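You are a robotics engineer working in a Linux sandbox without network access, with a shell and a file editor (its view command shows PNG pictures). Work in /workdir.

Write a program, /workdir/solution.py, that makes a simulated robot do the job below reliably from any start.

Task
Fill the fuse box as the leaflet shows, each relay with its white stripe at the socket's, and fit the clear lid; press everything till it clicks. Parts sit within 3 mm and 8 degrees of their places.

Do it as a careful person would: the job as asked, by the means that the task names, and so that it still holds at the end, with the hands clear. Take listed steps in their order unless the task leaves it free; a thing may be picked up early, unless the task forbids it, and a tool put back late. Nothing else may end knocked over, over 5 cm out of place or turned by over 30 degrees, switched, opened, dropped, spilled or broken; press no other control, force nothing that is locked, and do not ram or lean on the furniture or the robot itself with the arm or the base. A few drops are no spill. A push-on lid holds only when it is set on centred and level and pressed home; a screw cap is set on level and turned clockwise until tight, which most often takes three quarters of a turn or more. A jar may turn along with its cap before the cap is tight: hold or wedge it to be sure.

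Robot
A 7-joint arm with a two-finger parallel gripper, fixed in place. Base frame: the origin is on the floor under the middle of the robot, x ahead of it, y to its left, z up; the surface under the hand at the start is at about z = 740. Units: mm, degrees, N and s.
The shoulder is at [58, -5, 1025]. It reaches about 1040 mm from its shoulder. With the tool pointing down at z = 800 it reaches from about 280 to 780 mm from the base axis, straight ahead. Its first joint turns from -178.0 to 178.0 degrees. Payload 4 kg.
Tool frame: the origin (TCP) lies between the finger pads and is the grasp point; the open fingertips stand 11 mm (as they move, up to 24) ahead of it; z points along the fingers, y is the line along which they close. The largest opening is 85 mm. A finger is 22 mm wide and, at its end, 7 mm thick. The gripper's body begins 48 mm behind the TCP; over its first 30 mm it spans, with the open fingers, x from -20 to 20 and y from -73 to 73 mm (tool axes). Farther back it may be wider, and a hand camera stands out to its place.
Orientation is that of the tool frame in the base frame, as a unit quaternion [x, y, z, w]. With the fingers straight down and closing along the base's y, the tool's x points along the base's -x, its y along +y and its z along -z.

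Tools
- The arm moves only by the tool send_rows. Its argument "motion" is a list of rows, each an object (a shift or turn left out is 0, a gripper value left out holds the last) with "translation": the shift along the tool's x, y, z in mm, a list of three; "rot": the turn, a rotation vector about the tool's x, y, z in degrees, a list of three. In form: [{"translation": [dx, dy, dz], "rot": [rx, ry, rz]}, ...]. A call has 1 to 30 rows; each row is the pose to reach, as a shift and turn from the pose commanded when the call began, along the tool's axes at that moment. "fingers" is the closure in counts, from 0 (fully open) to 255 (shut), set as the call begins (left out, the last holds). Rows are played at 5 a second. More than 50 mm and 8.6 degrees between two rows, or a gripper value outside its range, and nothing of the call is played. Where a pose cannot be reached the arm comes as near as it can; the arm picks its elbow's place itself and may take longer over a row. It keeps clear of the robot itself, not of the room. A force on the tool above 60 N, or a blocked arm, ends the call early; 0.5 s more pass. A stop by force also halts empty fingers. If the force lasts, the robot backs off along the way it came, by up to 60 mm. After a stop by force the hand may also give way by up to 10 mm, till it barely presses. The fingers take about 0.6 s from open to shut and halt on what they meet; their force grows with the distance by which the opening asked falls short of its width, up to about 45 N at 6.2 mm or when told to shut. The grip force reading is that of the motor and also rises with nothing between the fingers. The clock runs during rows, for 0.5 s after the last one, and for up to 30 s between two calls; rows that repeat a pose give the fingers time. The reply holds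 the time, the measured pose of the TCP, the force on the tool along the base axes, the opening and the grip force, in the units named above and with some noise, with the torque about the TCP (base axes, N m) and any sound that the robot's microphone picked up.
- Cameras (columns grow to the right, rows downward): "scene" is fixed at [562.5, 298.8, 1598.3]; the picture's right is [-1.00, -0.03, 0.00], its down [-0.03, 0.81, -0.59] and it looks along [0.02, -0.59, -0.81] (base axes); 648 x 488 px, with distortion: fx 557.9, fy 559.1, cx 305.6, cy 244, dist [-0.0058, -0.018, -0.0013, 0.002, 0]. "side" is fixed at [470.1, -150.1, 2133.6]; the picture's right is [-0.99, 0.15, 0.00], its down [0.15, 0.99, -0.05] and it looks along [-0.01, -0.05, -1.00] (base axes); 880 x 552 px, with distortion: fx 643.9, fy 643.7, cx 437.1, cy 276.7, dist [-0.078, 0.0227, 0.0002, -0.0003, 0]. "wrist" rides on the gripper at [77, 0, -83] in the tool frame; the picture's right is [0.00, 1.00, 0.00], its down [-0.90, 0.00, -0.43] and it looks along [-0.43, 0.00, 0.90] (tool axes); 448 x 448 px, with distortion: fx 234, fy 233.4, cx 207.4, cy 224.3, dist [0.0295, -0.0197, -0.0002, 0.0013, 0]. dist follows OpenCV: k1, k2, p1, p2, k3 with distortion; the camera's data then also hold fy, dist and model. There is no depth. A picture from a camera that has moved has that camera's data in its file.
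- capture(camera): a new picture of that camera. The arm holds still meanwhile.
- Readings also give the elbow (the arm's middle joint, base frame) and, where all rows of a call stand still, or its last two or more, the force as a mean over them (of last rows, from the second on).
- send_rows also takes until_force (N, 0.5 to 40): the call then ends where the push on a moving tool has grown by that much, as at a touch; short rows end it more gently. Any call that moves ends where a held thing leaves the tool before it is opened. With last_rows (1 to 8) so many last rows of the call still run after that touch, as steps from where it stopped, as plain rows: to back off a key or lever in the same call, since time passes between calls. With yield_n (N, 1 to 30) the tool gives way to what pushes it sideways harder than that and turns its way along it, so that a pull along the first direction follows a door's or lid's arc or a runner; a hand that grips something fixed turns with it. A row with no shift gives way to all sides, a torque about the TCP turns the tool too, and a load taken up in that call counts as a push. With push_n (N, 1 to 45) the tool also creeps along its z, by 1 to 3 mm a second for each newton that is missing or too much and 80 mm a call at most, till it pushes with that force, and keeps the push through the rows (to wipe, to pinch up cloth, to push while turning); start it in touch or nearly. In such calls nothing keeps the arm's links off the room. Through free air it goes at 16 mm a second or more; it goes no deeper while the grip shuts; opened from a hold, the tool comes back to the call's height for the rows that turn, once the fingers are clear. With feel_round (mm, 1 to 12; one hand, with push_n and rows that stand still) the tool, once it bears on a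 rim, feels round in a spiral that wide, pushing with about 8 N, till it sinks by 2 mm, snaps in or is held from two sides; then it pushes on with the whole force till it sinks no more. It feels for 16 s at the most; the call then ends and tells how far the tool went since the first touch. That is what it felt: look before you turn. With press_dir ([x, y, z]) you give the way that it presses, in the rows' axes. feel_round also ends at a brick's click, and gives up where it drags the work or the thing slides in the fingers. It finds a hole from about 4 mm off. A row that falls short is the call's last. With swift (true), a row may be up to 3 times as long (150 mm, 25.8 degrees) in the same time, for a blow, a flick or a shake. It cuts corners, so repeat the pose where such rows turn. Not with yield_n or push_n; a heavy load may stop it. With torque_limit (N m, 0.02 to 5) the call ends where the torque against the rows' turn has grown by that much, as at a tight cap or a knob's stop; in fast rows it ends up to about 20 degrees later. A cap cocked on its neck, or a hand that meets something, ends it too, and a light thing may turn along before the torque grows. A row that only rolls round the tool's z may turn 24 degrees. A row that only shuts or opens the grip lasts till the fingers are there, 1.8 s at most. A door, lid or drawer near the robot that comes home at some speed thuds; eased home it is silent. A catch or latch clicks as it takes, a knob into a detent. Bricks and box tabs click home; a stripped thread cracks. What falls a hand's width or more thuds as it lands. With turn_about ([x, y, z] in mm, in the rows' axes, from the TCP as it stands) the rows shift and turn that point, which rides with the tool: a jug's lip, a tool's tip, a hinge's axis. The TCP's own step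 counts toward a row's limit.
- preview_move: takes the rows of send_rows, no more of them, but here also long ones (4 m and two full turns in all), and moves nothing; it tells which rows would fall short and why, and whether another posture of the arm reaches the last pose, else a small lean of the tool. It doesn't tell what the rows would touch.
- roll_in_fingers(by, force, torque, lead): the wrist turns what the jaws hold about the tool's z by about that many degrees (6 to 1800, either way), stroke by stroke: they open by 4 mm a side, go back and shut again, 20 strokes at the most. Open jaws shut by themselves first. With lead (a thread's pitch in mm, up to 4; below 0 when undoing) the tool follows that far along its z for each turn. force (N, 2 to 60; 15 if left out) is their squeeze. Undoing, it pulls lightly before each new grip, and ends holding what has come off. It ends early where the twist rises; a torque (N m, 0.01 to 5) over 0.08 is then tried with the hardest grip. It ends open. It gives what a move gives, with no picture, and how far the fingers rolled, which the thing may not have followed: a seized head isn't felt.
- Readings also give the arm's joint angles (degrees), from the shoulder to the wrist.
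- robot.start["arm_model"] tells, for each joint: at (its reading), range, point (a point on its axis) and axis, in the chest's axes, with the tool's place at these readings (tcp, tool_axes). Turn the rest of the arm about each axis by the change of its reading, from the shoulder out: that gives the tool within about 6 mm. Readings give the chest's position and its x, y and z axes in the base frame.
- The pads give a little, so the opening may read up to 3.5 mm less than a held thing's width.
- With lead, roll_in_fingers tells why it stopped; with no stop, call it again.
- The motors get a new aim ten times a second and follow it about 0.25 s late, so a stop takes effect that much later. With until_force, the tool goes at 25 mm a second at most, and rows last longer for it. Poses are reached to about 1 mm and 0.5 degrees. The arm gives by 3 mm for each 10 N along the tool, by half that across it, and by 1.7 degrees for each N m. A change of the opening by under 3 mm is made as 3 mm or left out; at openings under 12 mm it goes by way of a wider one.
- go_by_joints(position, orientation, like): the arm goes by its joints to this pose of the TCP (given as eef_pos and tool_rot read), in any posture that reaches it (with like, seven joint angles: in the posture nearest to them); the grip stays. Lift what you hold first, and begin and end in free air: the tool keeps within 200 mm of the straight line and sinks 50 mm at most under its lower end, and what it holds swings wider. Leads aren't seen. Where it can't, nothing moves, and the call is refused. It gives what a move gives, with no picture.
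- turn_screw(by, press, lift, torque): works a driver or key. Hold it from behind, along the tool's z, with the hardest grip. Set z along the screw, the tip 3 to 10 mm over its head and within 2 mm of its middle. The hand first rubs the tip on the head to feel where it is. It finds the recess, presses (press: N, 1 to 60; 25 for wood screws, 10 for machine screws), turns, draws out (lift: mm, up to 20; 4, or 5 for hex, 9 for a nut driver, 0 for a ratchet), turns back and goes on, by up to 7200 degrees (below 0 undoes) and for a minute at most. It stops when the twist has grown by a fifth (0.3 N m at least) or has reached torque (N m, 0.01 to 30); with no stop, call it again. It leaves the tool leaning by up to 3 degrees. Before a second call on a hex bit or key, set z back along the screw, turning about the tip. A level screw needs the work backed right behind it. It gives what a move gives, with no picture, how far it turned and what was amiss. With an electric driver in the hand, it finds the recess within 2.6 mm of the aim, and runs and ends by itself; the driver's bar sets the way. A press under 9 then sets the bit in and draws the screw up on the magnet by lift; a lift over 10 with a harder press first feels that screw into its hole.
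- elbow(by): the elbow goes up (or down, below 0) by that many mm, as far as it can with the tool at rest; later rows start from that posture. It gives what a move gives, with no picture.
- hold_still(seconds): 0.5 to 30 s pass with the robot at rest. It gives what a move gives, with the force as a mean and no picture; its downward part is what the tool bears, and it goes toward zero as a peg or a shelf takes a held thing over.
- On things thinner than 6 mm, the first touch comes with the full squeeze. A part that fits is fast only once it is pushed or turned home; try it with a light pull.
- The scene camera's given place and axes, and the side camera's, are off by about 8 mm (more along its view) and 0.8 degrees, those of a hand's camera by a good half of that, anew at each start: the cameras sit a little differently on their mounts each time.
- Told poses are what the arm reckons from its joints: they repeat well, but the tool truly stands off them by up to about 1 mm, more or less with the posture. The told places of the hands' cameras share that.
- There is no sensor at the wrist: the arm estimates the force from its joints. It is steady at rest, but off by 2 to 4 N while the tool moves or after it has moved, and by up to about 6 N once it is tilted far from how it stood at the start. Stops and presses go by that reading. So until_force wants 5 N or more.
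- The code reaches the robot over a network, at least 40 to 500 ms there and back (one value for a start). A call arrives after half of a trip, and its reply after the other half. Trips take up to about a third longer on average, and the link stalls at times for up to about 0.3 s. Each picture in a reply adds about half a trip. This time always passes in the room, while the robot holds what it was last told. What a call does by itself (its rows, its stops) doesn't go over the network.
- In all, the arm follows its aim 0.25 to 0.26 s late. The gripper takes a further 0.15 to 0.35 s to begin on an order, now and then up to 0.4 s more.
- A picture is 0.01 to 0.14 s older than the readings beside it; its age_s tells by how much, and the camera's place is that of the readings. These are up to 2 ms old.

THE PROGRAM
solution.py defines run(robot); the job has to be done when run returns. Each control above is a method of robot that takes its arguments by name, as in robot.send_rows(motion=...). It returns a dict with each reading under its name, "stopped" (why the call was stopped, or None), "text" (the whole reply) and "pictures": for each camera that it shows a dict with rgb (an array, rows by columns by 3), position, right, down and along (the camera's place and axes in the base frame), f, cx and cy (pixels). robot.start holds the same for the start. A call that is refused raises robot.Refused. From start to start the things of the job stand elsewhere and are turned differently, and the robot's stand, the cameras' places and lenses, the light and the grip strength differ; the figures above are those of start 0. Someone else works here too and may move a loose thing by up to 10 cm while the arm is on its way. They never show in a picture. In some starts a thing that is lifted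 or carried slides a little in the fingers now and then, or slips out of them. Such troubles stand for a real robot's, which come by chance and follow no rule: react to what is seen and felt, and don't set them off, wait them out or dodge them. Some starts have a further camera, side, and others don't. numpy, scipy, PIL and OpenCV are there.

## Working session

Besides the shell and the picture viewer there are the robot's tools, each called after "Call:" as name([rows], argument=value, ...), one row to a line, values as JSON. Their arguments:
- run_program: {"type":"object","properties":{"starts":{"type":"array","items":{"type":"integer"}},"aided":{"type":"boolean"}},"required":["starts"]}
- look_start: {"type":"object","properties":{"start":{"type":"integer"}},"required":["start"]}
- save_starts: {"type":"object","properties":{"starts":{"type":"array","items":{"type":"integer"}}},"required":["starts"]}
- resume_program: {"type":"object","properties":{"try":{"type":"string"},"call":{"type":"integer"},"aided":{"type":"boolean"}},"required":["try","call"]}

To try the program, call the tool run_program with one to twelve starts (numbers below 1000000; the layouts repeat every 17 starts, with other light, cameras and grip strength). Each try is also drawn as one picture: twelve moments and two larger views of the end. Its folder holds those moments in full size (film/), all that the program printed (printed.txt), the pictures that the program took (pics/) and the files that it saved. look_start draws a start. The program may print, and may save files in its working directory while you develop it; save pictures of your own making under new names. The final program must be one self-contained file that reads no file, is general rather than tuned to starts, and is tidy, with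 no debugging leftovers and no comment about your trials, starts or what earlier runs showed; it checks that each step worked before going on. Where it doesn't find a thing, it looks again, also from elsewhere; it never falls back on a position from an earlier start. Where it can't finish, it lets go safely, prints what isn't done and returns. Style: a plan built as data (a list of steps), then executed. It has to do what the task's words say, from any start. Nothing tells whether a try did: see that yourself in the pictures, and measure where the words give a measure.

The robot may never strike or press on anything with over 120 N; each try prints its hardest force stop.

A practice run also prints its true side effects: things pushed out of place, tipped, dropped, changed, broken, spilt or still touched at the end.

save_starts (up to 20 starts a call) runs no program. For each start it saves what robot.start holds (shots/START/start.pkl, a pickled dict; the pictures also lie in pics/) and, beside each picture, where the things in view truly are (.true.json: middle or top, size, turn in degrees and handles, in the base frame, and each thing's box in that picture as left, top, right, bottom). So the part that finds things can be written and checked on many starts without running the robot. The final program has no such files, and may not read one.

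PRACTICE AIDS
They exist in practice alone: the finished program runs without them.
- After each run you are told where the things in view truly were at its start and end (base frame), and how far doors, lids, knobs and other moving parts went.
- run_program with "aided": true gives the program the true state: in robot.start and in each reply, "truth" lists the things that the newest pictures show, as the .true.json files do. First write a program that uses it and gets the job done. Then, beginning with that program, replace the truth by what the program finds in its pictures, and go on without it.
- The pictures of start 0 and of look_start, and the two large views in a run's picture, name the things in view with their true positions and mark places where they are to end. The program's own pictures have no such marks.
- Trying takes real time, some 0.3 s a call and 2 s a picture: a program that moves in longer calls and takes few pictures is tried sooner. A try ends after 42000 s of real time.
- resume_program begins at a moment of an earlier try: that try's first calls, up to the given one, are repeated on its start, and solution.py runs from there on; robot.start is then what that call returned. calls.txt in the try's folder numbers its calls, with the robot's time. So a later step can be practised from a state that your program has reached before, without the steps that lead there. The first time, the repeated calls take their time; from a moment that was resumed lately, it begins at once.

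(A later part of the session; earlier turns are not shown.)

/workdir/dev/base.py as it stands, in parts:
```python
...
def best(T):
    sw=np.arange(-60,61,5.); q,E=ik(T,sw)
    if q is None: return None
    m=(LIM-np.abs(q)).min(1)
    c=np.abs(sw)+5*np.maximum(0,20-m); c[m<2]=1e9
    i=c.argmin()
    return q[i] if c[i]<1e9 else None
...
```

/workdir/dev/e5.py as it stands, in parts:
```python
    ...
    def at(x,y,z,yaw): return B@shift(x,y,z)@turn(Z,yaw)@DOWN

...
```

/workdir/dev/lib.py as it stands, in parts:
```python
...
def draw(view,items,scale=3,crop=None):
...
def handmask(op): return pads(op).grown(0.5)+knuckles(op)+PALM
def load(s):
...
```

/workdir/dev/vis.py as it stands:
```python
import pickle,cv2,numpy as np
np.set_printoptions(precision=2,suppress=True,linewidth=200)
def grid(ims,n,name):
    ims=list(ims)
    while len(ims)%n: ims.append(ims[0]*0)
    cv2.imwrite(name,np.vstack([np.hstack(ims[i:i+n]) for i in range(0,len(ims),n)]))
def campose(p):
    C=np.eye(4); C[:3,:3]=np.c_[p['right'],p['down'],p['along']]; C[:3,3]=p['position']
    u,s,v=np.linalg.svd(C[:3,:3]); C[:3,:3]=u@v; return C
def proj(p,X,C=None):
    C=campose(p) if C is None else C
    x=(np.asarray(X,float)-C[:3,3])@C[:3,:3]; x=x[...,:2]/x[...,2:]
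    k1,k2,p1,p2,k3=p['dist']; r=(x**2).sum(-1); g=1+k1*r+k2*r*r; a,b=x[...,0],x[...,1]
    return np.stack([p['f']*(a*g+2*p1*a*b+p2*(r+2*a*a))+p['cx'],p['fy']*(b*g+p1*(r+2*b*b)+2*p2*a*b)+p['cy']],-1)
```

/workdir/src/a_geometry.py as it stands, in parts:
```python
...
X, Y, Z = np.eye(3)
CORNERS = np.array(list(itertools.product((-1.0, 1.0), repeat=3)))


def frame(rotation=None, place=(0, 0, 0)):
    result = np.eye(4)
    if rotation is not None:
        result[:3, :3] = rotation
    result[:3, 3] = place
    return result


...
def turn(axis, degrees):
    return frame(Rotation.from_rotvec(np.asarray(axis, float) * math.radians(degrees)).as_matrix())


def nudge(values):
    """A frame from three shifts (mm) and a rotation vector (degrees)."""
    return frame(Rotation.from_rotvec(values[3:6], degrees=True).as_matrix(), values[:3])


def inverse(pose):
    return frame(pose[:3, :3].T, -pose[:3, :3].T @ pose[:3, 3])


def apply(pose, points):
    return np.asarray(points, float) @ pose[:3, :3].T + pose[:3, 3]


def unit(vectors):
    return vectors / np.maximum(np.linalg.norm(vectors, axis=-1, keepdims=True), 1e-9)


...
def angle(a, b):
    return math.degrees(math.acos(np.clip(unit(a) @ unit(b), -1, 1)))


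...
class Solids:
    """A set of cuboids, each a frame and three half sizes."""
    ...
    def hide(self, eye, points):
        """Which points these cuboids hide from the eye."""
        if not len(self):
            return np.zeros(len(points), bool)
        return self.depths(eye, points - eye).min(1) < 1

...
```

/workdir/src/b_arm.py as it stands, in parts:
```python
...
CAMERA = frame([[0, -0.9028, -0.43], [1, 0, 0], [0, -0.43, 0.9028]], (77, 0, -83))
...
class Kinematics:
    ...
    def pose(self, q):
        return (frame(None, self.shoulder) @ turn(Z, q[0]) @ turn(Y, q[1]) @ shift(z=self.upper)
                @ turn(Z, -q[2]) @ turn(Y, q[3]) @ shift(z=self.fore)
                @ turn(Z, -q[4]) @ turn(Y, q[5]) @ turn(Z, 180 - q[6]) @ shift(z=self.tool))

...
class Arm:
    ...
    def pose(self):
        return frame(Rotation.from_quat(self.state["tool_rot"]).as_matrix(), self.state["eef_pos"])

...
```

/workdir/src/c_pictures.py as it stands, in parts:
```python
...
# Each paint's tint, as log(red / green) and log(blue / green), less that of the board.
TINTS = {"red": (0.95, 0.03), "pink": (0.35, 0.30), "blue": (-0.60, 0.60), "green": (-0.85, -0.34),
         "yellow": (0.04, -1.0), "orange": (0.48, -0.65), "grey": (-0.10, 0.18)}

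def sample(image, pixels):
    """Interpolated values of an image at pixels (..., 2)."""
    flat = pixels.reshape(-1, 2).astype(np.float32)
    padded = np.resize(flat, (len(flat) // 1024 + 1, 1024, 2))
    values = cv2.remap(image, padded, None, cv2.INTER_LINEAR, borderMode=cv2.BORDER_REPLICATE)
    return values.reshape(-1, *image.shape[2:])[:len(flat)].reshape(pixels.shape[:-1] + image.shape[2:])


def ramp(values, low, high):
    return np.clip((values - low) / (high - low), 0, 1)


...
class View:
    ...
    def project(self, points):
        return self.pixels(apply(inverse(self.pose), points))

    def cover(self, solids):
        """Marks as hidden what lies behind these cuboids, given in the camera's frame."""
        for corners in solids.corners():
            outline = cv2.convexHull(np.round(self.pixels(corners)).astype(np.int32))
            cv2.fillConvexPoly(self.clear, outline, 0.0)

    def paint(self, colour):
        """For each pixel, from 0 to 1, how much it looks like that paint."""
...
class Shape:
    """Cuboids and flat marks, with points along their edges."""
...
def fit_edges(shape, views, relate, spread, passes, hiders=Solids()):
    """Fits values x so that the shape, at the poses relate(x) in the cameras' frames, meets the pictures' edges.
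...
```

View /workdir/v/a.png

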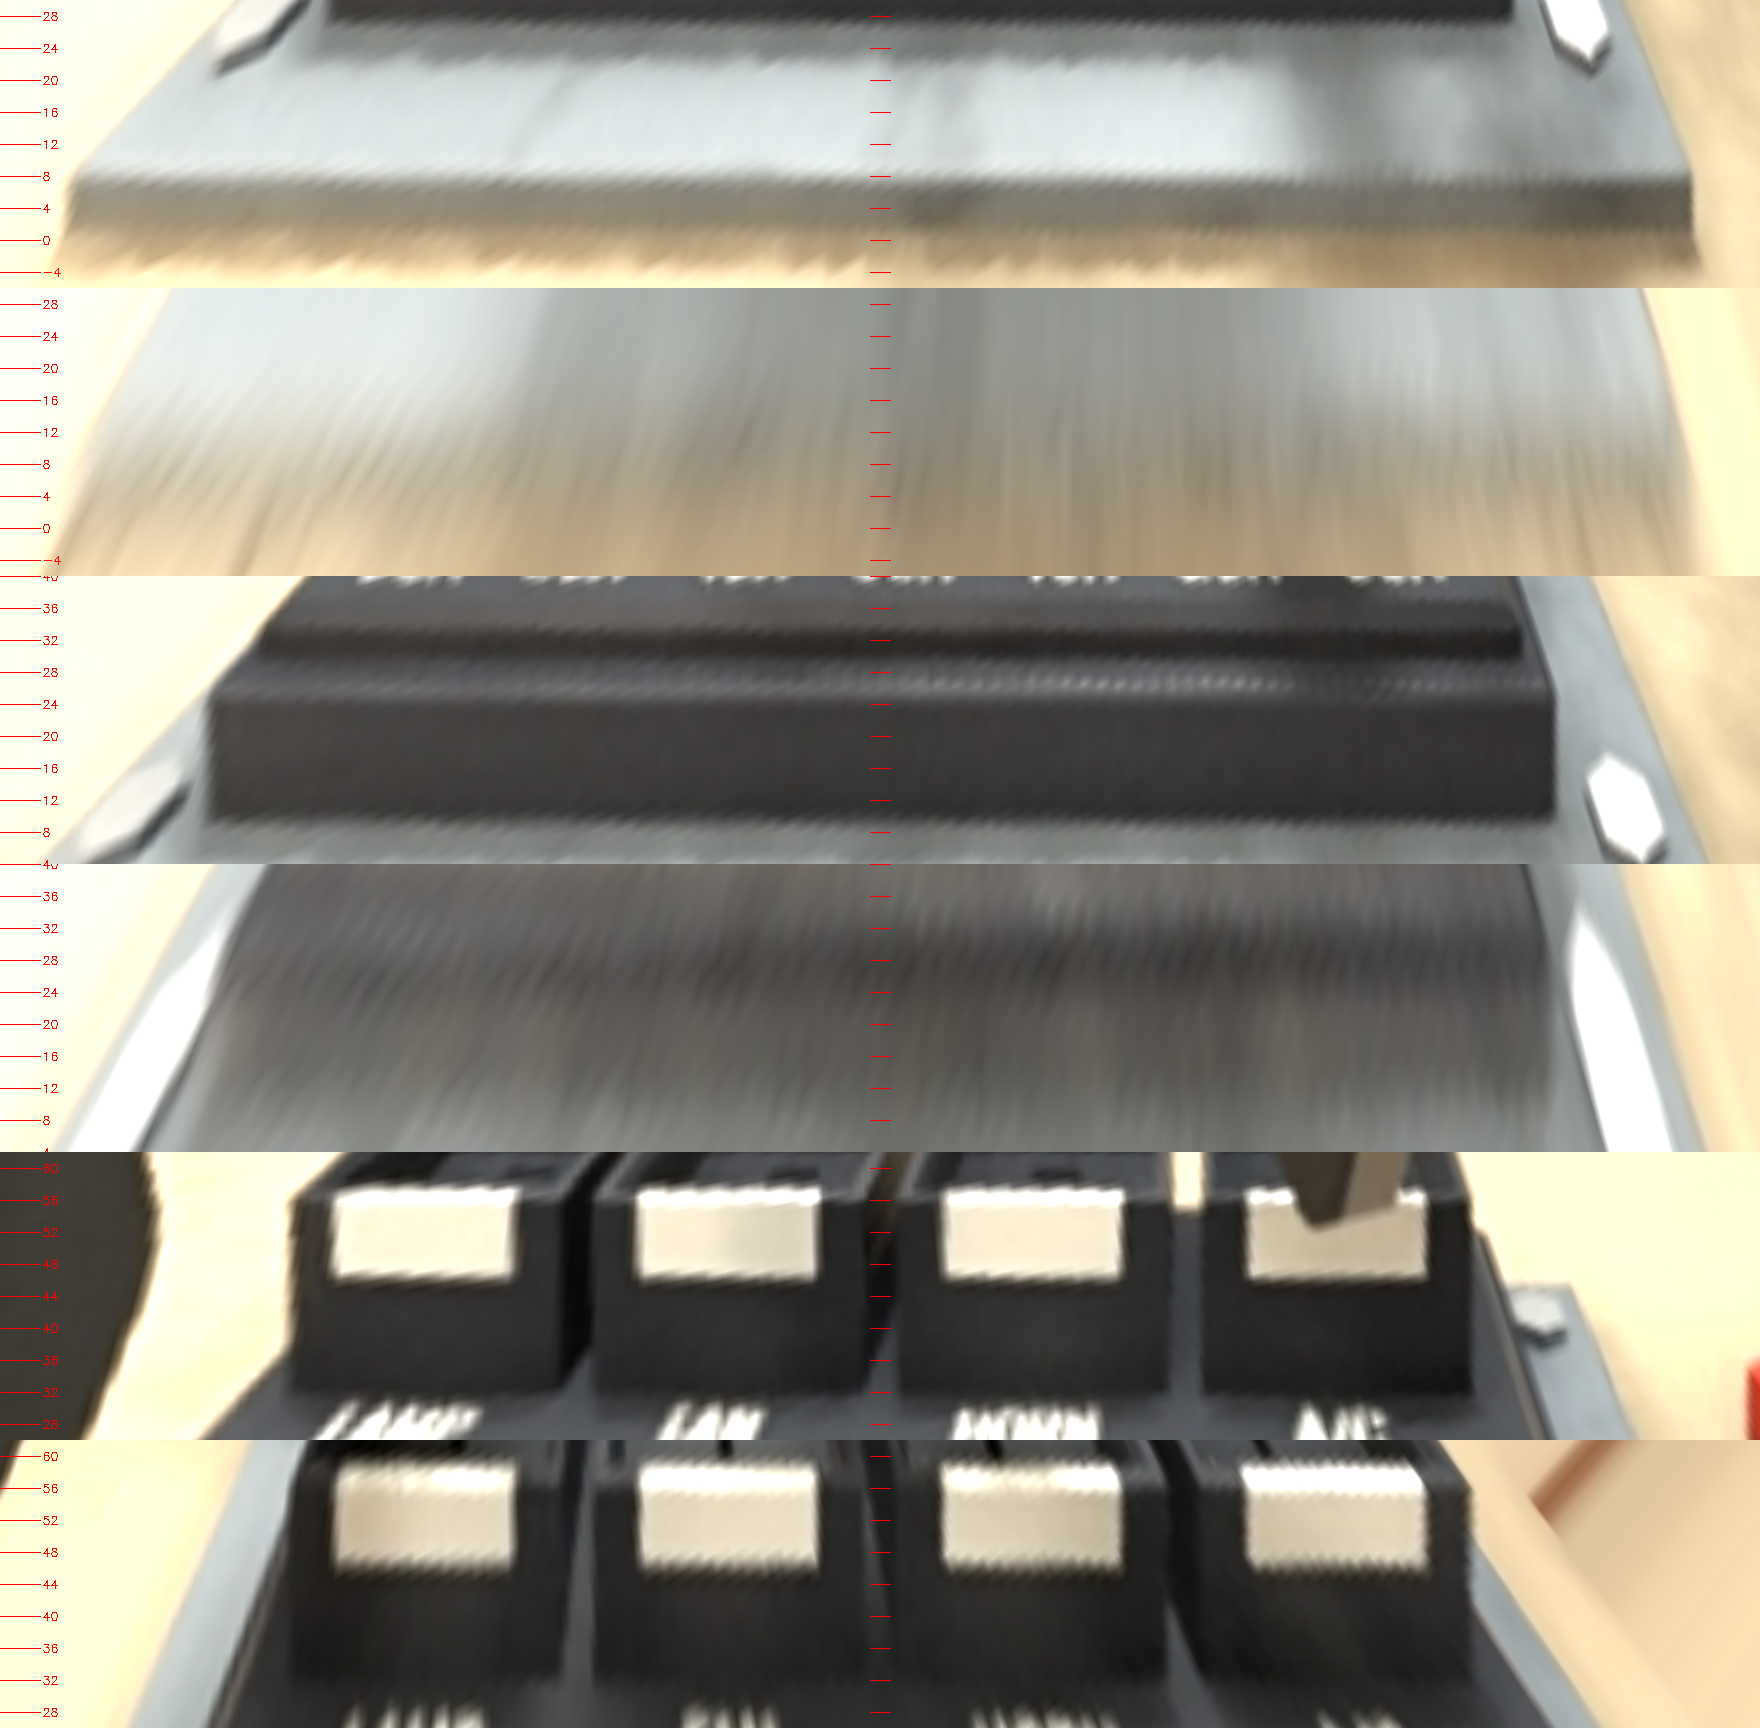

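```bash
cd /workdir; cat > dev/t.py <<'E'
from lib import *
RX=(-57,-19,19,57); FX=range(-66,67,22)
spans=[(-102,102,-64,64,0.5,8),(-85,85,-52,52,8,25),(-81.5,81.5,-48.5,48.5,25,31)]+[(x-17.1,x+17.1,9.9,44.1,31,56) for x in RX]+[(x-9.8,x+9.8,-34.8,-17.2,31,41.5) for x in FX]
marks=[m for x in RX for m in((x-11.1,x+11.1,9.7,11.7,56,56),(x-11.1,x+11.1,9.7,9.7,46.5,56))]
A=Shape(spans,marks,3)
Bq=Shape(spans[:2]+spans[3:7],marks,3); Bq.solids=A.solids
C=Shape(spans[:2],marks,3); C.solids=A.solids
for s in ('5b',5,6,10,11,13,14,15):
    B,th,views,off=load(s); bv=[v for v in views if v.tag=='box']
    sp=[10,10,10,3,5,5,8,1,1,1]
    rel=lambda x,views=bv:[inverse(v.pose@nudge(x[4:]))@B@nudge(np.r_[x[:3],0,0,x[3]]) for v in views]
    x0,su=fit_edges(A,bv,rel,sp,[(r,'grey') for r in(16,10,5,3)])
    print(s,'  ',x0,round(su,2))
    for sh in (A,Bq,C):
        x,su=fit_edges(sh,bv,lambda x:rel(x+x0),sp,[(r,None) for r in(2.5,2,1.5,1.5)]); print(s,'  ',x0+x,round(su,2))
    vs=[v for v in views if v.tag in('box','survey')]
    x0=x0+x; x,su=fit_edges(C,vs,lambda x:rel(x+x0,vs),sp,[(r,None) for r in(2,1.5,1.5)]); print(s,'+s',x0+x,round(su,2))
E
python dev/t.py
```

```text
5b    [ 0.45  0.75  3.18 -0.03  3.11  2.95 -7.87 -0.05  0.07  0.09] 0.73
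5b    [ 0.32  0.44  1.58 -0.05  3.03  2.36 -6.46 -0.04  0.09  0.1 ] 0.59
5b    [ 0.33  0.45  1.85 -0.06  3.01  2.51 -6.77 -0.01  0.1   0.1 ] 0.65
5b    [ 0.34  0.47  2.01 -0.08  3.08  2.43 -6.94 -0.05  0.08  0.11] 0.66
5b +s [ 0.34  0.47  2.01 -0.08  3.08  2.43 -6.94 -0.05  0.08  0.11] 0.66
5    [ 0.7   0.79  0.87 -0.71  3.29  2.22 -5.57 -0.02 -0.02  0.77] 0.85
5    [ 0.66  0.47  1.35 -0.68  3.54  1.93 -6.28 -0.13 -0.06  0.71] 0.6
5    [ 0.63  0.53  1.18 -0.58  3.45  1.88 -6.3  -0.12 -0.04  0.62] 0.67
5    [ 0.59  0.58  0.93 -0.53  3.42  1.81 -6.07 -0.12 -0.03  0.55] 0.71
5 +s [ 0.46  0.57  1.23 -0.08  3.29  1.88 -6.06 -0.1   0.01  0.09] 0.7
6    [  0.69  -0.62   0.1   -0.52   0.    -0.37 -10.67  -0.16   0.23   0.33] 0.84
6    [  0.9   -0.23   0.18  -0.82   0.63  -1.12 -10.92  -0.33   0.06   0.61] 0.43
6    [  0.9   -0.15   0.01  -0.8    0.43  -1.12 -11.    -0.32   0.11   0.59] 0.52
6    [  0.85  -0.11   0.18  -0.71   0.45  -1.12 -10.98  -0.32   0.11   0.51] 0.58
6 +s [  0.71  -0.12   0.25  -0.21   0.55  -1.13 -10.84  -0.32   0.09   0.01] 0.52
10    [ 0.43 -0.29  0.18 -0.28 -1.76 -1.73 -0.79  0.36 -0.04  0.02] 0.87
10    [ 0.51 -0.    0.53 -0.38 -1.38 -2.17 -1.2   0.26 -0.15  0.09] 0.54
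10    [ 0.51  0.06  0.45 -0.4  -1.42 -2.19 -1.29  0.26 -0.14  0.11] 0.62
10    [ 0.52  0.08  0.36 -0.52 -1.36 -2.15 -1.17  0.28 -0.16  0.25] 0.65
10 +s [ 0.38  0.05  0.74 -0.06 -1.6  -2.18 -1.27  0.25 -0.08 -0.2 ] 0.64
11    [-0.49 -0.17  0.77 -0.29  0.52  0.78  3.25 -0.04 -0.22  0.22] 0.88
11    [-0.54 -0.36  0.7  -0.06  0.41  0.7   2.91 -0.08 -0.19 -0.02] 0.6
11    [-0.52 -0.29  0.67 -0.07  0.35  0.77  2.76 -0.05 -0.17 -0.02] 0.68
11    [-0.53 -0.25  0.72 -0.17  0.46  0.84  2.78 -0.02 -0.2   0.09] 0.7
11 +s [-0.57 -0.26  0.72  0.02  0.28  0.86  3.11  0.   -0.15 -0.08] 0.69
13    [-0.04 -0.61  0.55  0.07  0.92 -1.39  8.34 -0.46 -0.04  0.62] 0.86
13    [-0.07 -0.63  0.21  0.28  0.98 -2.04  8.01 -0.64 -0.03  0.36] 0.4
13    [-0.06 -0.54  0.04  0.27  0.91 -2.08  7.89 -0.63 -0.02  0.39] 0.49
13    [-0.05 -0.48  0.24  0.15  0.91 -2.04  7.91 -0.62 -0.02  0.5 ] 0.53
13 +s [-0.04 -0.49  0.23 -0.04  1.31 -1.78  8.04 -0.54 -0.14  0.67] 0.51
14    [-0.52  0.74 -1.75  0.4   1.36 -1.11 -7.27 -0.63  0.27 -0.07] 0.82
14    [-0.46  0.86 -1.6   0.35  1.73 -1.53 -7.66 -0.76  0.18 -0.05] 0.45
14    [-0.42  0.98 -1.8   0.25  1.8  -1.57 -7.72 -0.76  0.16  0.06] 0.53
14    [-0.42  1.03 -1.7   0.2   1.8  -1.65 -7.62 -0.77  0.16  0.12] 0.57
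14 +s [-0.43  1.   -1.35  0.13  1.85 -1.73 -8.07 -0.84  0.15  0.21] 0.56
15    [-0.5  -0.5   0.78 -0.24 -0.06  0.78 -2.18 -0.11  0.55  0.1 ] 0.85
15    [-0.43 -0.39  0.42 -0.17  0.23  0.06 -2.4  -0.29  0.49 -0.01] 0.37
15    [-0.41 -0.29  0.23 -0.24  0.15  0.06 -2.49 -0.28  0.51  0.08] 0.46
15    [-0.42 -0.2   0.44 -0.29  0.17  0.08 -2.46 -0.27  0.5   0.12] 0.51
15 +s [-0.51 -0.22  0.46  0.01  0.43  0.07 -2.12 -0.25  0.45 -0.19] 0.49
```

```bash
cd /workdir; cat > dev/calib.py <<'E'
from lib import *
RX=(-57,-19,19,57); FX=range(-66,67,22)
spans=[(-102,102,-64,64,0.5,8),(-85,85,-52,52,8,25),(-81.5,81.5,-48.5,48.5,25,31)]+[(x-17.1,x+17.1,9.9,44.1,31,56) for x in RX]+[(x-9.8,x+9.8,-34.8,-17.2,31,41.5) for x in FX]
marks=[m for x in RX for m in((x-11.1,x+11.1,9.7,11.7,56,56),(x-11.1,x+11.1,9.7,9.7,46.5,56))]
A=Shape(spans,marks,3); out={}
for s in (5,6,10,11,13,14,15):
    B,th,views,off=load(s); bv=[v for v in views if v.tag=='box']
    sp=[10,10,10,3,5,5,8,1,1,1]
    rel=lambda x,views=bv:[inverse(v.pose@nudge(x[4:]))@B@nudge(np.r_[x[:3],0,0,x[3]]) for v in views]
    x0,su=fit_edges(A,bv,rel,sp,[(r,'grey') for r in(16,10,5,3)])
    vs=[v for v in views if v.tag in('box','survey')]
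    x,su=fit_edges(A,vs,lambda x:rel(x+x0,vs),sp,[(r,None) for r in(2.5,2,1.5,1.5)]); out[s]=x0+x; print(s,x0+x)
pickle.dump(out,open('dev/calib.pkl','wb'))
E
python dev/calib.py
cat >> dev/lib.py <<'E'
def loadc(s):
    B,th,views,off=load(s); x=pickle.load(open('dev/calib.pkl','rb'))[s]; M=nudge(x[4:])
    for v in views:
        v.pose=v.pose@M; v.clear[3:-3,3:-3]=1; v.cover(handmask(v.log['opening']).at(inverse(CAMERA@M)))
    for t in th: t['views']=[v for v in views if v.tag==t['name']+str(t['centre'])]
    return B@nudge(np.r_[x[:3],0,0,x[3]]),th,views
E
cat > dev/t.py <<'E'
from lib import *
ims=[]
for s in (5,6,10,13,15):
    B,th,views=loadc(s); seen=set()
    for t in th:
        if not t['views'] or 'lid' in t['name']: continue
        col=t['name'].split()[0]; col='grey' if col=='white' else col
        if (t['name'] in seen and t['tilt']==0) or (t['name'] in seen and 'fuse' in t['name']): continue
        seen.add(t['name'])
        for v in t['views'][1:2]:
            u=tuple(map(float,v.project(np.array(t['centre'])))); 
            f=lambda im:cv2.resize(cv2.getRectSubPix(im,(76,76),u),None,fx=2,fy=2,interpolation=cv2.INTER_NEAREST)
            ims+=[f(v.rgb[...,::-1].astype(np.uint8)),f((np.dstack([v.paint('grey'),v.paint(col),v.paint(col)])*255).astype(np.uint8))]
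grid(ims,12,'v/a.png')
E
python dev/t.py
```

```text
5 [ 0.46  0.47  1.54 -0.05  3.25  2.29 -6.28 -0.02  0.02  0.08]
6 [  0.69  -0.25   0.23  -0.09   0.27  -0.43 -10.74  -0.12   0.15  -0.12]
10 [ 0.42 -0.01  0.65 -0.05 -1.61 -2.   -1.25  0.3  -0.08 -0.22]
11 [-0.56 -0.38  0.75  0.    0.4   1.11  3.03  0.05 -0.19 -0.1 ]
13 [-0.   -0.65  0.17 -0.05  1.34 -1.38  8.18 -0.41 -0.13  0.67]
14 [-0.41  0.89 -1.43  0.14  1.68 -1.39 -7.97 -0.76  0.2   0.19]
15 [-0.48 -0.43  0.49 -0.02  0.38  0.57 -2.15 -0.12  0.45 -0.18]
```

View /workdir/v/a.png

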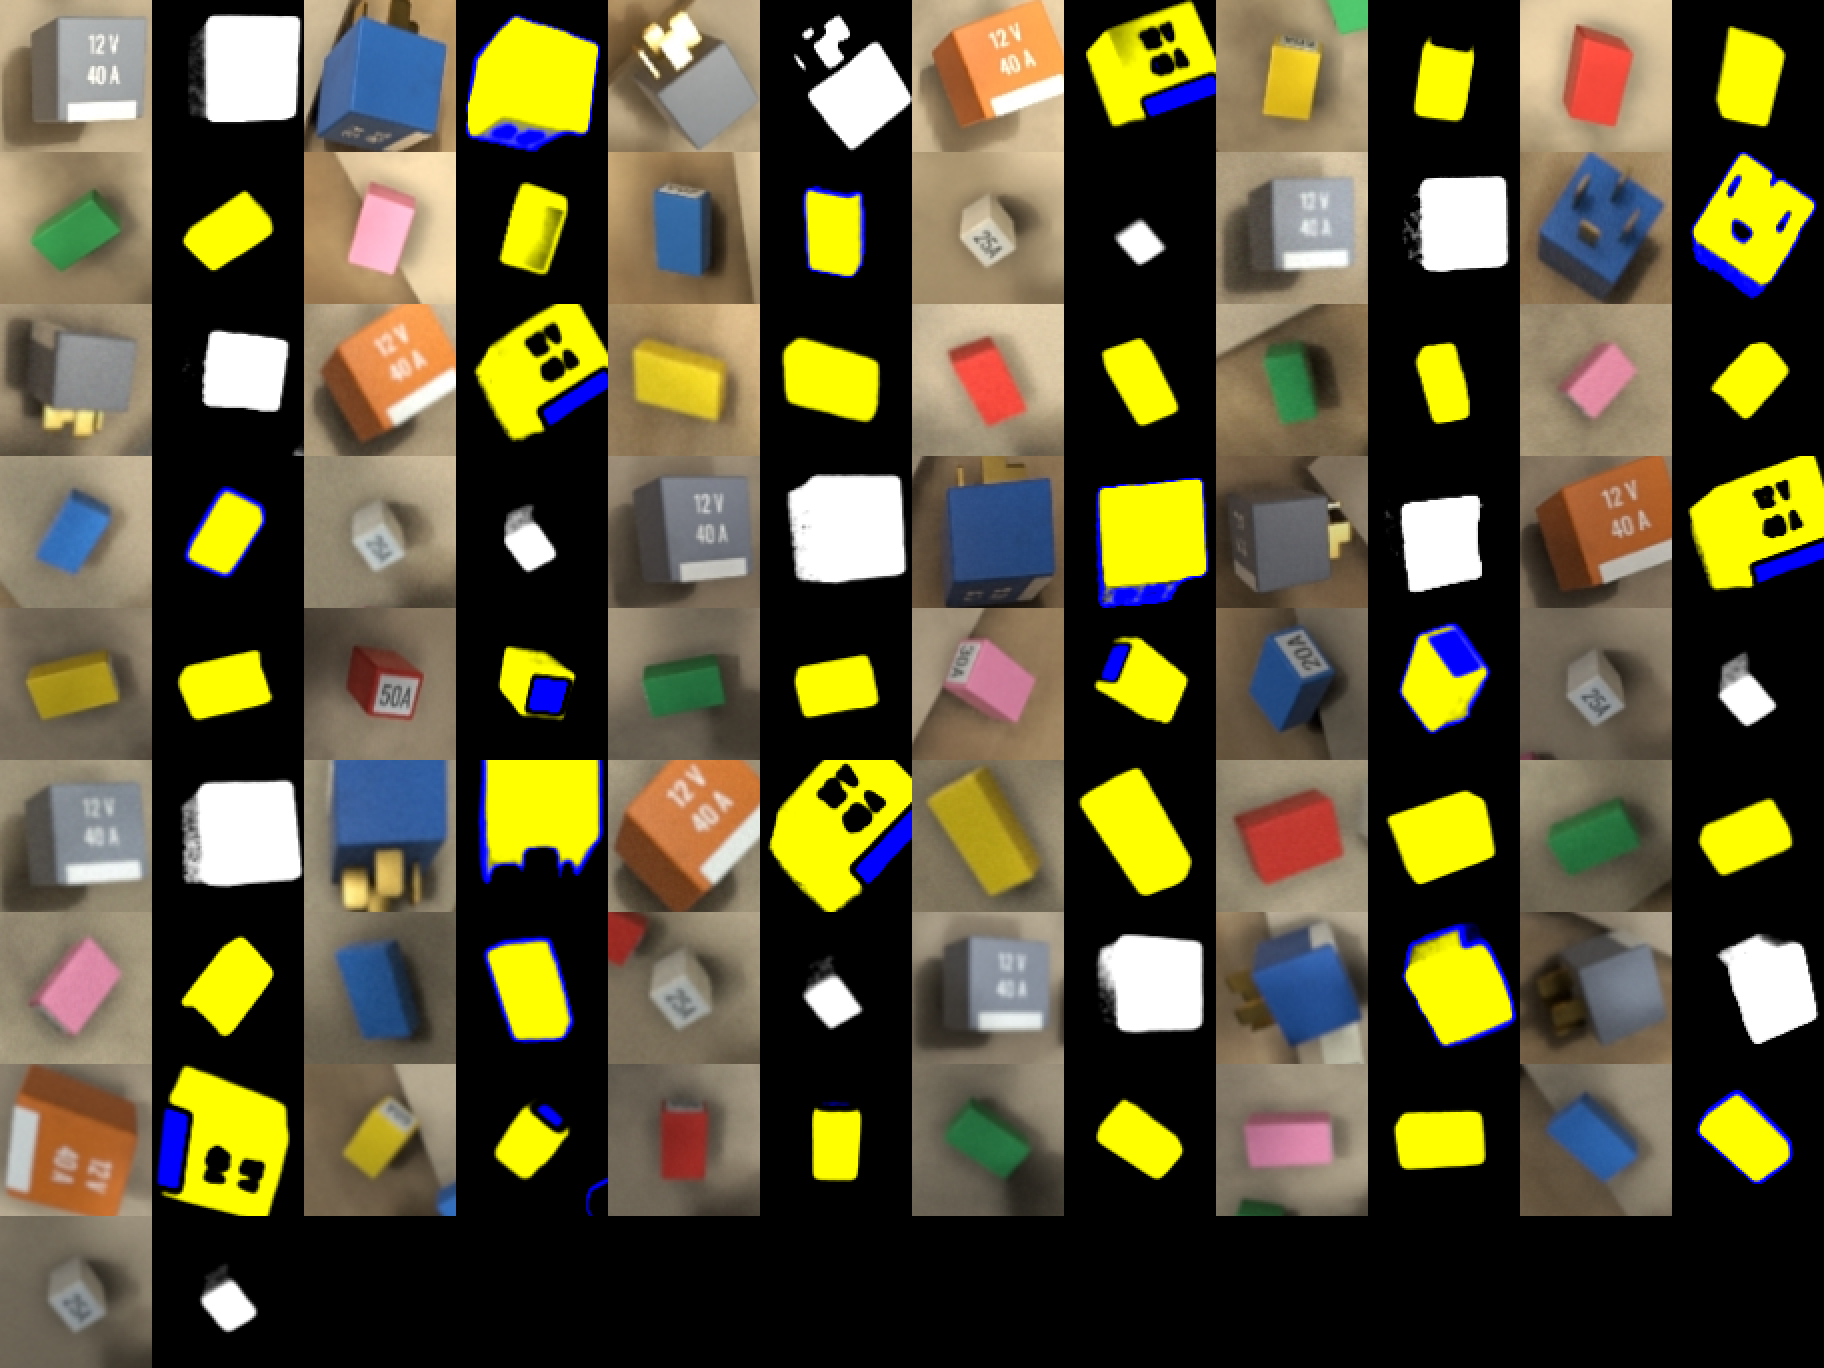

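```bash
cd /workdir; python - <<'E'
s=open('src/c_pictures.py').read()
s=s.replace('''TINTS = {"red": (0.95, 0.03), "pink": (0.35, 0.30), "blue": (-0.60, 0.60), "green": (-0.85, -0.34),
         "yellow": (0.04, -1.0), "orange": (0.48, -0.65), "grey": (-0.10, 0.18)}''','''TINTS = {"red": (0.95, 0.03), "pink": (0.26, 0.29), "blue": (-0.56, 0.58), "green": (-0.85, -0.34),
         "yellow": (0.0, -1.0), "orange": (0.45, -0.65), "grey": (-0.10, 0.18), "brass": (0.08, -0.6)}''')
open('src/c_pictures.py','w').write(s)
s=open('src/a_geometry.py').read()
s=s.replace('''    """A frame from three shifts (mm) and a rotation vector (degrees)."""
    return frame(Rotation.from_rotvec(values[3:6], degrees=True).as_matrix(), values[:3])
''','''    """Frames from rows of three shifts (mm) and a rotation vector (degrees)."""
    values = np.asarray(values, float)
    rows = values.reshape(-1, 6)
    result = np.tile(np.eye(4), (len(rows), 1, 1))
    result[:, :3, :3], result[:, :3, 3] = Rotation.from_rotvec(rows[:, 3:], degrees=True).as_matrix(), rows[:, :3]
    return result.reshape(values.shape[:-1] + (4, 4))
''')
s=s.replace('''CORNERS = np.array(list(itertools.product((-1.0, 1.0), repeat=3)))
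''','''CORNERS = np.array(list(itertools.product((-1.0, 1.0), repeat=3)))
''')
open('src/a_geometry.py','w').write(s)
E
cat > src/d_things.py <<'E'


# ---------------------------------------------------------------- the things of the job

QUARTER_TURNS = [frame(matrix.round()) for matrix in Rotation.create_group("O").as_matrix()]


class Kind(Shape):
    """A kind of loose part. Its frame lies in the middle of its body, the first cuboid, with z to its top."""

    def __init__(self, name, spans, marks=(), extras=(), spacing=2.0):
        super().__init__(spans, marks, spacing)
        self.name = name
        self.whole = self.solids + Solids.spans(*extras)
        self.half = self.solids.halves[0]
        points, normals, areas = [], [], []
        for axis, side in itertools.product(range(3), (-1, 1)):
            counts = np.maximum(np.round(self.half / spacing), 1).astype(int)
            stations = [(np.arange(n) + 0.5) / n * 2 * h - h for n, h in zip(counts, self.half)]
            stations[axis] = [side * self.half[axis]]
            face = list(itertools.product(*stations))
            points += face
            normals += [side * np.eye(3)[axis]] * len(face)
            areas += [4 * self.half.prod() / self.half[axis] / len(face)] * len(face)
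        self.skin, self.normals, self.areas = np.array(points), np.array(normals), np.array(areas)
        self.label = (self.normals[:, 2] > 0) & (name == "fuse")


FUSE = Kind("fuse", [(-7, 7, -6, 6, -12, 12)], spacing=1.6)
RELAY = Kind("relay", [(-14, 14, -14, 14, -12.5, 12.5)], extras=[(-9.5, 9.5, -11.5, 9.5, -23.5, -12.5)], spacing=2.4)
LID = Kind("lid", [(-85, 85, -52, 52, -25, 25), (-22, 22, -7, 7, 25, 39)], spacing=6.0)
PINS = np.array([(x, y, z) for x, y in ((-8.5, 0), (8.5, 0), (0, 8.5), (0, -8)) for z in (-15, -18, -21)], float)
STRIPE = [(np.array([(x, -11.5, 12.5) for x in range(-8, 9, 4)]), Z, (1, -1, 1)),
          (np.array([(x, -14, 9.5) for x in range(-8, 9, 4)]), -Y, (1, 1, -1))]


def coverage(kind, colour, views, poses):
    """For each pose, how many pixels under the part show its paint less those that do not, and how many could.

    Faces that look sideways take on the table's tint, so there a missing paint counts for little.
    """
    upward = poses[:, 2, :3] @ kind.normals.T
    strict = 0.15 + 0.85 * ramp(upward, 0.2, 0.7)
    score, most = np.zeros(len(poses)), np.zeros(len(poses))
    for view in views:
        seen = inverse(view.pose) @ poses
        points = kind.skin @ seen[:, :3, :3].transpose(0, 2, 1) + seen[:, None, :3, 3]
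        facing = -(kind.normals @ seen[:, :3, :3].transpose(0, 2, 1) * points).sum(-1)
        pixels = view.pixels(points)
        area = np.maximum(facing, 0) * kind.areas * view.focal.prod() / np.maximum(points[..., 2], 30) ** 3
        area *= sample(view.clear, pixels)
        right, wrong = sample(view.paint(colour), pixels), np.zeros_like(area)
        if colour != "grey" and kind.label.any():
            wrong[:, kind.label] = right[:, kind.label]
            right[:, kind.label] = sample(view.paint("grey"), pixels[:, kind.label])
        score += (area * (right - wrong - strict * np.maximum(1 - right - wrong, 0))).sum(1)
        most += (area * np.maximum(strict, right)).sum(1)
    return score, np.maximum(most, 1)


def search(kind, colour, views, poses, spread):
    """Improves the poses by trial, in ever finer steps; returns the few best."""
    chance = np.random.default_rng(0)
    for scale in 0.75 ** np.arange(9):
        steps = chance.normal(size=(len(poses), max(400 // len(poses), 6), 6)) * spread * scale
        steps[:, 0] = 0
        steps = nudge(steps)
        tries = steps @ poses[:, None]
        tries[..., :3, 3] = poses[:, None, :3, 3] + steps[..., :3, 3]
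        scores = coverage(kind, colour, views, tries.reshape(-1, 4, 4))[0].reshape(len(poses), -1)
        order = np.argsort(-scores.max(1))[:max(len(poses) * 2 // 3, 6)]
        poses = tries[order, scores.argmax(1)[order]]
    return poses


def sharpen(kind, views, pose, spread=(3, 3, 3, 8, 8, 8), reaches=(3, 2, 1.5), hiders=Solids()):
    """Moves and turns the part, along the base's axes, until its edges meet those in the pictures."""
    centre, attitude = frame(None, pose[:3, 3]), frame(pose[:3, :3])
    x, support = fit_edges(kind, views, lambda x: [inverse(v.pose) @ centre @ nudge(x) @ attitude for v in views],
                           spread, [(reach, None) for reach in reaches], hiders.at(inverse(pose)))
    return centre @ nudge(x) @ attitude, support


def relay_marks(colour, views, pose):
    """How well the pictures show the stripe and the pins where this pose has them."""
    stripe, pins = [], []
    for view in views:
        eye = apply(inverse(pose), view.eye)
        for points, normal, mirror in STRIPE:
            pixels = view.project(apply(pose, [points, points * mirror]))
            light = np.log(sample(view.rgb, pixels).min(-1) + 8)
            weight = max(unit(eye - points[2]) @ normal - 0.1, 0) * sample(view.clear, pixels).min(0)
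            stripe.append((weight * np.clip((light[0] - light[1]) / 0.4, -1, 1)).mean())
        pixels = view.project(apply(pose, PINS))
        shown = ~RELAY.solids.hide(eye, PINS) * sample(view.clear, pixels)
        own = sample(view.paint(colour), pixels) * (colour != "grey")
        pins.append((shown * (sample(view.paint("brass"), pixels) * (1 - own) - 0.2 - 0.3 * own)).mean())
    return sum(stripe), 2 * sum(pins)
E
cat > dev/t.py <<'E'
from lib import *
ims=[]
for s in (5,6,10,11,13,14,15):
    B,th,views=loadc(s); rng=np.random.default_rng(s)
    for t in th:
        if not t['views'] or 'lid' in t['name']: continue
        col,k=t['name'].split(); col='grey' if col=='white' else col; kind={'fuse':FUSE,'relay':RELAY}[k]; vs=t['views']
        if k=='relay' and t['tilt']==0 and s not in (5,13): continue
        t0=time.time(); c=np.array(t['centre'])+rng.normal(size=3)*2.5
        rests=QUARTER_TURNS if k=='fuse' else QUARTER_TURNS[:1]+[turn(X,90),turn(Y,90)]
        poses=np.array([frame(None,c)@turn(Z,y)@q for q in rests for y in (range(0,90,30) if k=='fuse' else range(0,90,6))])
        P=search(kind,col,vs,poses,np.array([3,3,3,10,10,12])); t1=time.time()
        R=[sharpen(kind,vs,p) for p in P]; sc,mo=coverage(kind,col,vs,np.array([r[0] for r in R]))
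        tot=sc/mo.max()+np.array([r[1] for r in R]); i=tot.argmax(); p=R[i][0]
        cc=p[:3,3]
        tilt=angle(p[:3,2],Z)
        print(s,t['name'],len(vs),'err',(cc-t['centre']).round(1),'tilt %.0f/%d'%(tilt,t['tilt']),'cov %.2f sup %.2f'%(sc[i]/mo[i],R[i][1]),np.sort(tot)[::-1][1:4]-tot[i],'%.1f %.1f'%(t1-t0,time.time()-t1))
        if k=='relay': ims+=[cv2.resize(draw(v,[(kind,p,(0,0,255))],3,(cc,45)),(200,200),interpolation=cv2.INTER_AREA) for v in vs]
grid(ims,9,'v/a.png')
E
python dev/t.py
```

```text
5 grey relay 3 err [-0.4 -0.2  6.7] tilt 179/0 cov 0.91 sup 0.52 [-0.13 -0.19 -0.2 ] 0.2 0.1
5 blue relay 3 err [2.8 4.6 0.1] tilt 90/90 cov 0.96 sup 0.61 [-0. -0. -0.] 0.2 0.1
5 grey relay 3 err [-4.3 -4.5  0.7] tilt 90/90 cov 0.94 sup 0.47 [-0.   -0.04 -0.04] 0.2 0.1
5 orange relay 3 err [-0.  -0.8  6.6] tilt 179/0 cov 0.57 sup 0.58 [-0.14 -0.14 -0.14] 0.2 0.1
5 yellow fuse 3 err [ 0.1 -0.5  0.7] tilt 89/90 cov 0.97 sup 0.67 [-0.   -0.02 -0.23] 0.2 0.1
5 red fuse 3 err [-0.3 -0.1  0.5] tilt 91/90 cov 0.98 sup 0.67 [-0.   -0.   -0.05] 0.2 0.1
5 green fuse 3 err [ 0.1 -0.5  1. ] tilt 91/90 cov 0.97 sup 0.59 [-0.   -0.   -0.04] 0.2 0.1
5 pink fuse 3 err [-0.  -0.7 -0. ] tilt 89/90 cov 0.93 sup 0.67 [-0. -0. -0.] 0.2 0.1
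5 green fuse 3 err [-0.1 -0.   0.5] tilt 91/90 cov 0.98 sup 0.61 [-0.   -0.01 -0.01] 0.2 0.1
5 blue fuse 3 err [-0.4 -0.5  0.4] tilt 91/90 cov 0.98 sup 0.70 [-0.01 -0.05 -0.05] 0.2 0.1
5 pink fuse 3 err [-0.1  0.3  0.7] tilt 90/90 cov 0.95 sup 0.67 [-0.   -0.02 -0.05] 0.2 0.1
5 white fuse 3 err [-0.1 -0.3  0.6] tilt 0/0 cov 0.79 sup 0.71 [-0. -0. -0.] 0.1 0.1
6 blue relay 3 err [-0.7  0.1 -6.4] tilt 178/180 cov 0.77 sup 0.44 [-0.   -0.04 -0.04] 0.2 0.1
6 grey relay 3 err [ 5.  -1.2  0.9] tilt 91/90 cov 0.94 sup 0.36 [-0.01 -0.01 -0.02] 0.2 0.1
6 yellow fuse 3 err [-0.8 -0.1 -0.4] tilt 89/90 cov 0.89 sup 0.58 [-0.   -0.   -0.03] 0.2 0.1
6 red fuse 3 err [-1.  -0.4 -0.4] tilt 89/90 cov 0.98 sup 0.58 [-0. -0. -0.] 0.2 0.1
6 green fuse 3 err [-0.9 -0.7 -0.4] tilt 89/90 cov 0.97 sup 0.46 [-0. -0. -0.] 0.2 0.1
6 pink fuse 3 err [ 0.  -0.1 -0.1] tilt 91/90 cov 0.95 sup 0.53 [-0.   -0.01 -0.01] 0.2 0.1
6 green fuse 3 err [-0.3  0.1 -0.3] tilt 91/90 cov 0.97 sup 0.55 [-0.04 -0.04 -0.04] 0.1 0.1
6 blue fuse 3 err [-0.4  0.4 -0.3] tilt 88/90 cov 0.98 sup 0.58 [-0. -0. -0.] 0.1 0.1
6 pink fuse 3 err [-0.7  0.2 -0.9] tilt 91/90 cov 0.96 sup 0.53 [-0.   -0.01 -0.01] 0.1 0.1
6 white fuse 3 err [-0.9  0.1 -0.3] tilt 179/0 cov 0.89 sup 0.58 [-0.   -0.   -0.12] 0.1 0.1
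10 blue relay 3 err [ 0.4  5.3 -0.2] tilt 90/90 cov 0.95 sup 0.52 [-0.   -0.1  -0.31] 0.1 0.1
10 grey relay 3 err [-1.   5.  -0.4] tilt 89/90 cov 0.92 sup 0.47 [-0. -0. -0.] 0.1 0.1
10 yellow fuse 3 err [-0.  -0.3 -0.2] tilt 89/90 cov 0.99 sup 0.63 [-0.   -0.   -0.01] 0.1 0.1
10 red fuse 3 err [ 0.4 -0.7 -0.8] tilt 8/0 cov 0.51 sup 0.35 [-0.01 -0.01 -0.11] 0.1 0.1
10 green fuse 3 err [-0.3 -0.2 -0.1] tilt 91/90 cov 0.98 sup 0.52 [-0.   -0.01 -0.04] 0.1 0.1
10 pink fuse 3 err [-0.5 -0.5 -0.4] tilt 69/67 cov 0.88 sup 0.62 [-0.01 -0.01 -0.04] 0.1 0.1
10 green fuse 3 err [ 0.  -0.2 -0.2] tilt 91/90 cov 0.98 sup 0.61 [-0.   -0.   -0.01] 0.1 0.1
10 blue fuse 3 err [ 0.3  0.5 -0.2] tilt 67/64 cov 0.96 sup 0.55 [-0.   -0.06 -0.13] 0.2 0.1
10 pink fuse 3 err [-0.5  0.  -0.1] tilt 90/90 cov 0.98 sup 0.57 [-0. -0. -0.] 0.2 0.1
10 white fuse 3 err [-0.5  0.2 -0.1] tilt 1/0 cov 0.87 sup 0.64 [-0. -0. -0.] 0.1 0.1
11 blue relay 3 err [ 2.6 -4.1  1.7] tilt 66/65 cov 0.93 sup 0.54 [-0.11 -0.12 -0.23] 0.1 0.1
11 grey relay 3 err [ 0.3  5.4 -0. ] tilt 90/90 cov 0.94 sup 0.53 [-0.   -0.01 -0.16] 0.1 0.1
11 yellow fuse 3 err [ 0.7  0.2 -0.2] tilt 89/90 cov 0.97 sup 0.61 [-0.   -0.05 -0.05] 0.1 0.1
11 red fuse 3 err [ 0.5 -0.  -0.7] tilt 91/90 cov 0.98 sup 0.64 [-0.   -0.1  -0.11] 0.1 0.1
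11 green fuse 3 err [ 0.8 -0.2 -0.4] tilt 91/90 cov 0.98 sup 0.58 [-0.   -0.08 -0.14] 0.1 0.1
11 pink fuse 3 err [ 0.2 -0.3 -0.3] tilt 90/90 cov 0.97 sup 0.58 [-0.   -0.   -0.01] 0.1 0.1
11 green fuse 3 err [ 0.6 -0.3 -0. ] tilt 91/90 cov 0.97 sup 0.57 [-0.   -0.   -0.04] 0.1 0.1
11 blue fuse 3 err [ 0.8  0.5 -0.4] tilt 91/90 cov 0.99 sup 0.62 [-0.   -0.   -0.06] 0.1 0.1
11 pink fuse 3 err [ 0.9 -0.2 -0.1] tilt 91/90 cov 0.96 sup 0.60 [-0.02 -0.02 -0.02] 0.1 0.1
11 white fuse 3 err [ 0.  -0.1 -0.6] tilt 179/0 cov 0.79 sup 0.68 [-0.   -0.01 -0.25] 0.1 0.1
13 grey relay 3 err [-0.6  0.9  5.5] tilt 179/0 cov 0.96 sup 0.40 [-0.01 -0.02 -0.02] 0.1 0.1
13 blue relay 3 err [-1.7 -4.1 -0.6] tilt 91/90 cov 0.96 sup 0.49 [-0.   -0.01 -0.16] 0.1 0.1
13 orange relay 3 err [ 0.9 -0.3  2.8] tilt 98/0 cov 0.71 sup 0.29 [-0. -0. -0.] 0.1 0.1
13 yellow fuse 3 err [ 0.3  0.3 -0.5] tilt 90/90 cov 0.98 sup 0.53 [-0.   -0.   -0.07] 0.1 0.1
13 red fuse 3 err [ 0.1  0.7 -0.6] tilt 93/90 cov 0.95 sup 0.40 [-0.01 -0.03 -0.04] 0.1 0.1
13 green fuse 3 err [-0.2  0.3 -0.4] tilt 91/90 cov 0.98 sup 0.41 [-0.   -0.   -0.04] 0.2 0.1
13 pink fuse 3 err [ 0.4  0.5 -0.4] tilt 89/90 cov 0.96 sup 0.53 [-0.   -0.01 -0.01] 0.1 0.1
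13 green fuse 3 err [-0.1 -0.8 -0.5] tilt 4/0 cov 0.47 sup 0.36 [-0.   -0.02 -0.08] 0.2 0.1
13 blue fuse 3 err [ 0.4 -0.2  0.2] tilt 89/90 cov 0.97 sup 0.46 [-0.02 -0.02 -0.02] 0.2 0.1
13 pink fuse 3 err [ 0.5  0.5 -0.2] tilt 89/90 cov 0.97 sup 0.52 [-0.01 -0.02 -0.02] 0.2 0.1
13 white fuse 3 err [ 0.4  0.7 -0.4] tilt 179/0 cov 0.81 sup 0.57 [-0. -0. -0.] 0.1 0.1
14 blue relay 3 err [-4.8  0.4 -2.5] tilt 90/90 cov 0.94 sup 0.43 [-0.   -0.   -0.03] 0.1 0.1
14 grey relay 3 err [-3.3 -3.2 -3.5] tilt 74/106 cov 0.92 sup 0.36 [-0.04 -0.04 -0.06] 0.1 0.1
14 yellow fuse 3 err [ 1.1  0.3 -2.1] tilt 91/90 cov 0.97 sup 0.54 [-0. -0. -0.] 0.1 0.1
14 red fuse 3 err [ 0.9  0.2 -1.6] tilt 90/90 cov 0.97 sup 0.51 [-0.   -0.06 -0.09] 0.1 0.1
14 green fuse 3 err [ 0.9  0.2 -2.1] tilt 91/90 cov 0.98 sup 0.41 [-0.02 -0.06 -0.1 ] 0.1 0.1
14 pink fuse 3 err [ 1.4 -0.  -2.4] tilt 91/90 cov 0.97 sup 0.60 [-0. -0. -0.] 0.2 0.1
14 green fuse 3 err [0.6 0.2 1.7] tilt 1/0 cov 0.35 sup 0.40 [-0.   -0.03 -0.05] 0.2 0.1
14 blue fuse 3 err [ 1.  -0.  -2.5] tilt 91/90 cov 0.98 sup 0.54 [-0.01 -0.01 -0.05] 0.2 0.1
14 pink fuse 3 err [ 0.8 -0.1 -2. ] tilt 89/90 cov 0.96 sup 0.57 [-0.01 -0.01 -0.01] 0.2 0.1
14 white fuse 3 err [ 0.8  0.3 -2.4] tilt 179/0 cov 0.87 sup 0.61 [-0. -0. -0.] 0.1 0.1
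15 blue relay 3 err [ 5.  -2.8 -0.6] tilt 91/90 cov 0.96 sup 0.52 [-0.   -0.   -0.02] 0.2 0.1
15 grey relay 3 err [-0.7 -4.9  1. ] tilt 82/80 cov 0.95 sup 0.32 [-0.   -0.   -0.01] 0.2 0.1
15 yellow fuse 3 err [ 0.9 -0.2 -0.4] tilt 74/73 cov 0.97 sup 0.68 [-0.   -0.02 -0.02] 0.2 0.1
15 red fuse 3 err [ 0.3  0.2 -0.4] tilt 91/90 cov 0.98 sup 0.50 [-0.01 -0.01 -0.01] 0.1 0.1
15 green fuse 3 err [ 0.9 -0.2 -0.1] tilt 88/90 cov 0.96 sup 0.41 [-0.   -0.03 -0.13] 0.1 0.1
15 pink fuse 3 err [ 0.6  0.5 -0.4] tilt 91/90 cov 0.97 sup 0.59 [-0.   -0.02 -0.02] 0.1 0.1
15 green fuse 3 err [ 0.7  0.1 -0.4] tilt 89/90 cov 0.97 sup 0.47 [-0. -0. -0.] 0.2 0.1
15 blue fuse 3 err [ 1.2  0.3 -0.2] tilt 88/90 cov 0.97 sup 0.50 [-0. -0. -0.] 0.2 0.1
15 pink fuse 3 err [ 0.2 -0.2 -0.4] tilt 91/90 cov 0.97 sup 0.50 [-0.   -0.01 -0.19] 0.2 0.1
15 white fuse 3 err [-0.1 -0.4 -0.4] tilt 179/0 cov 0.83 sup 0.55 [-0.01 -0.01 -0.28] 0.1 0.1
```

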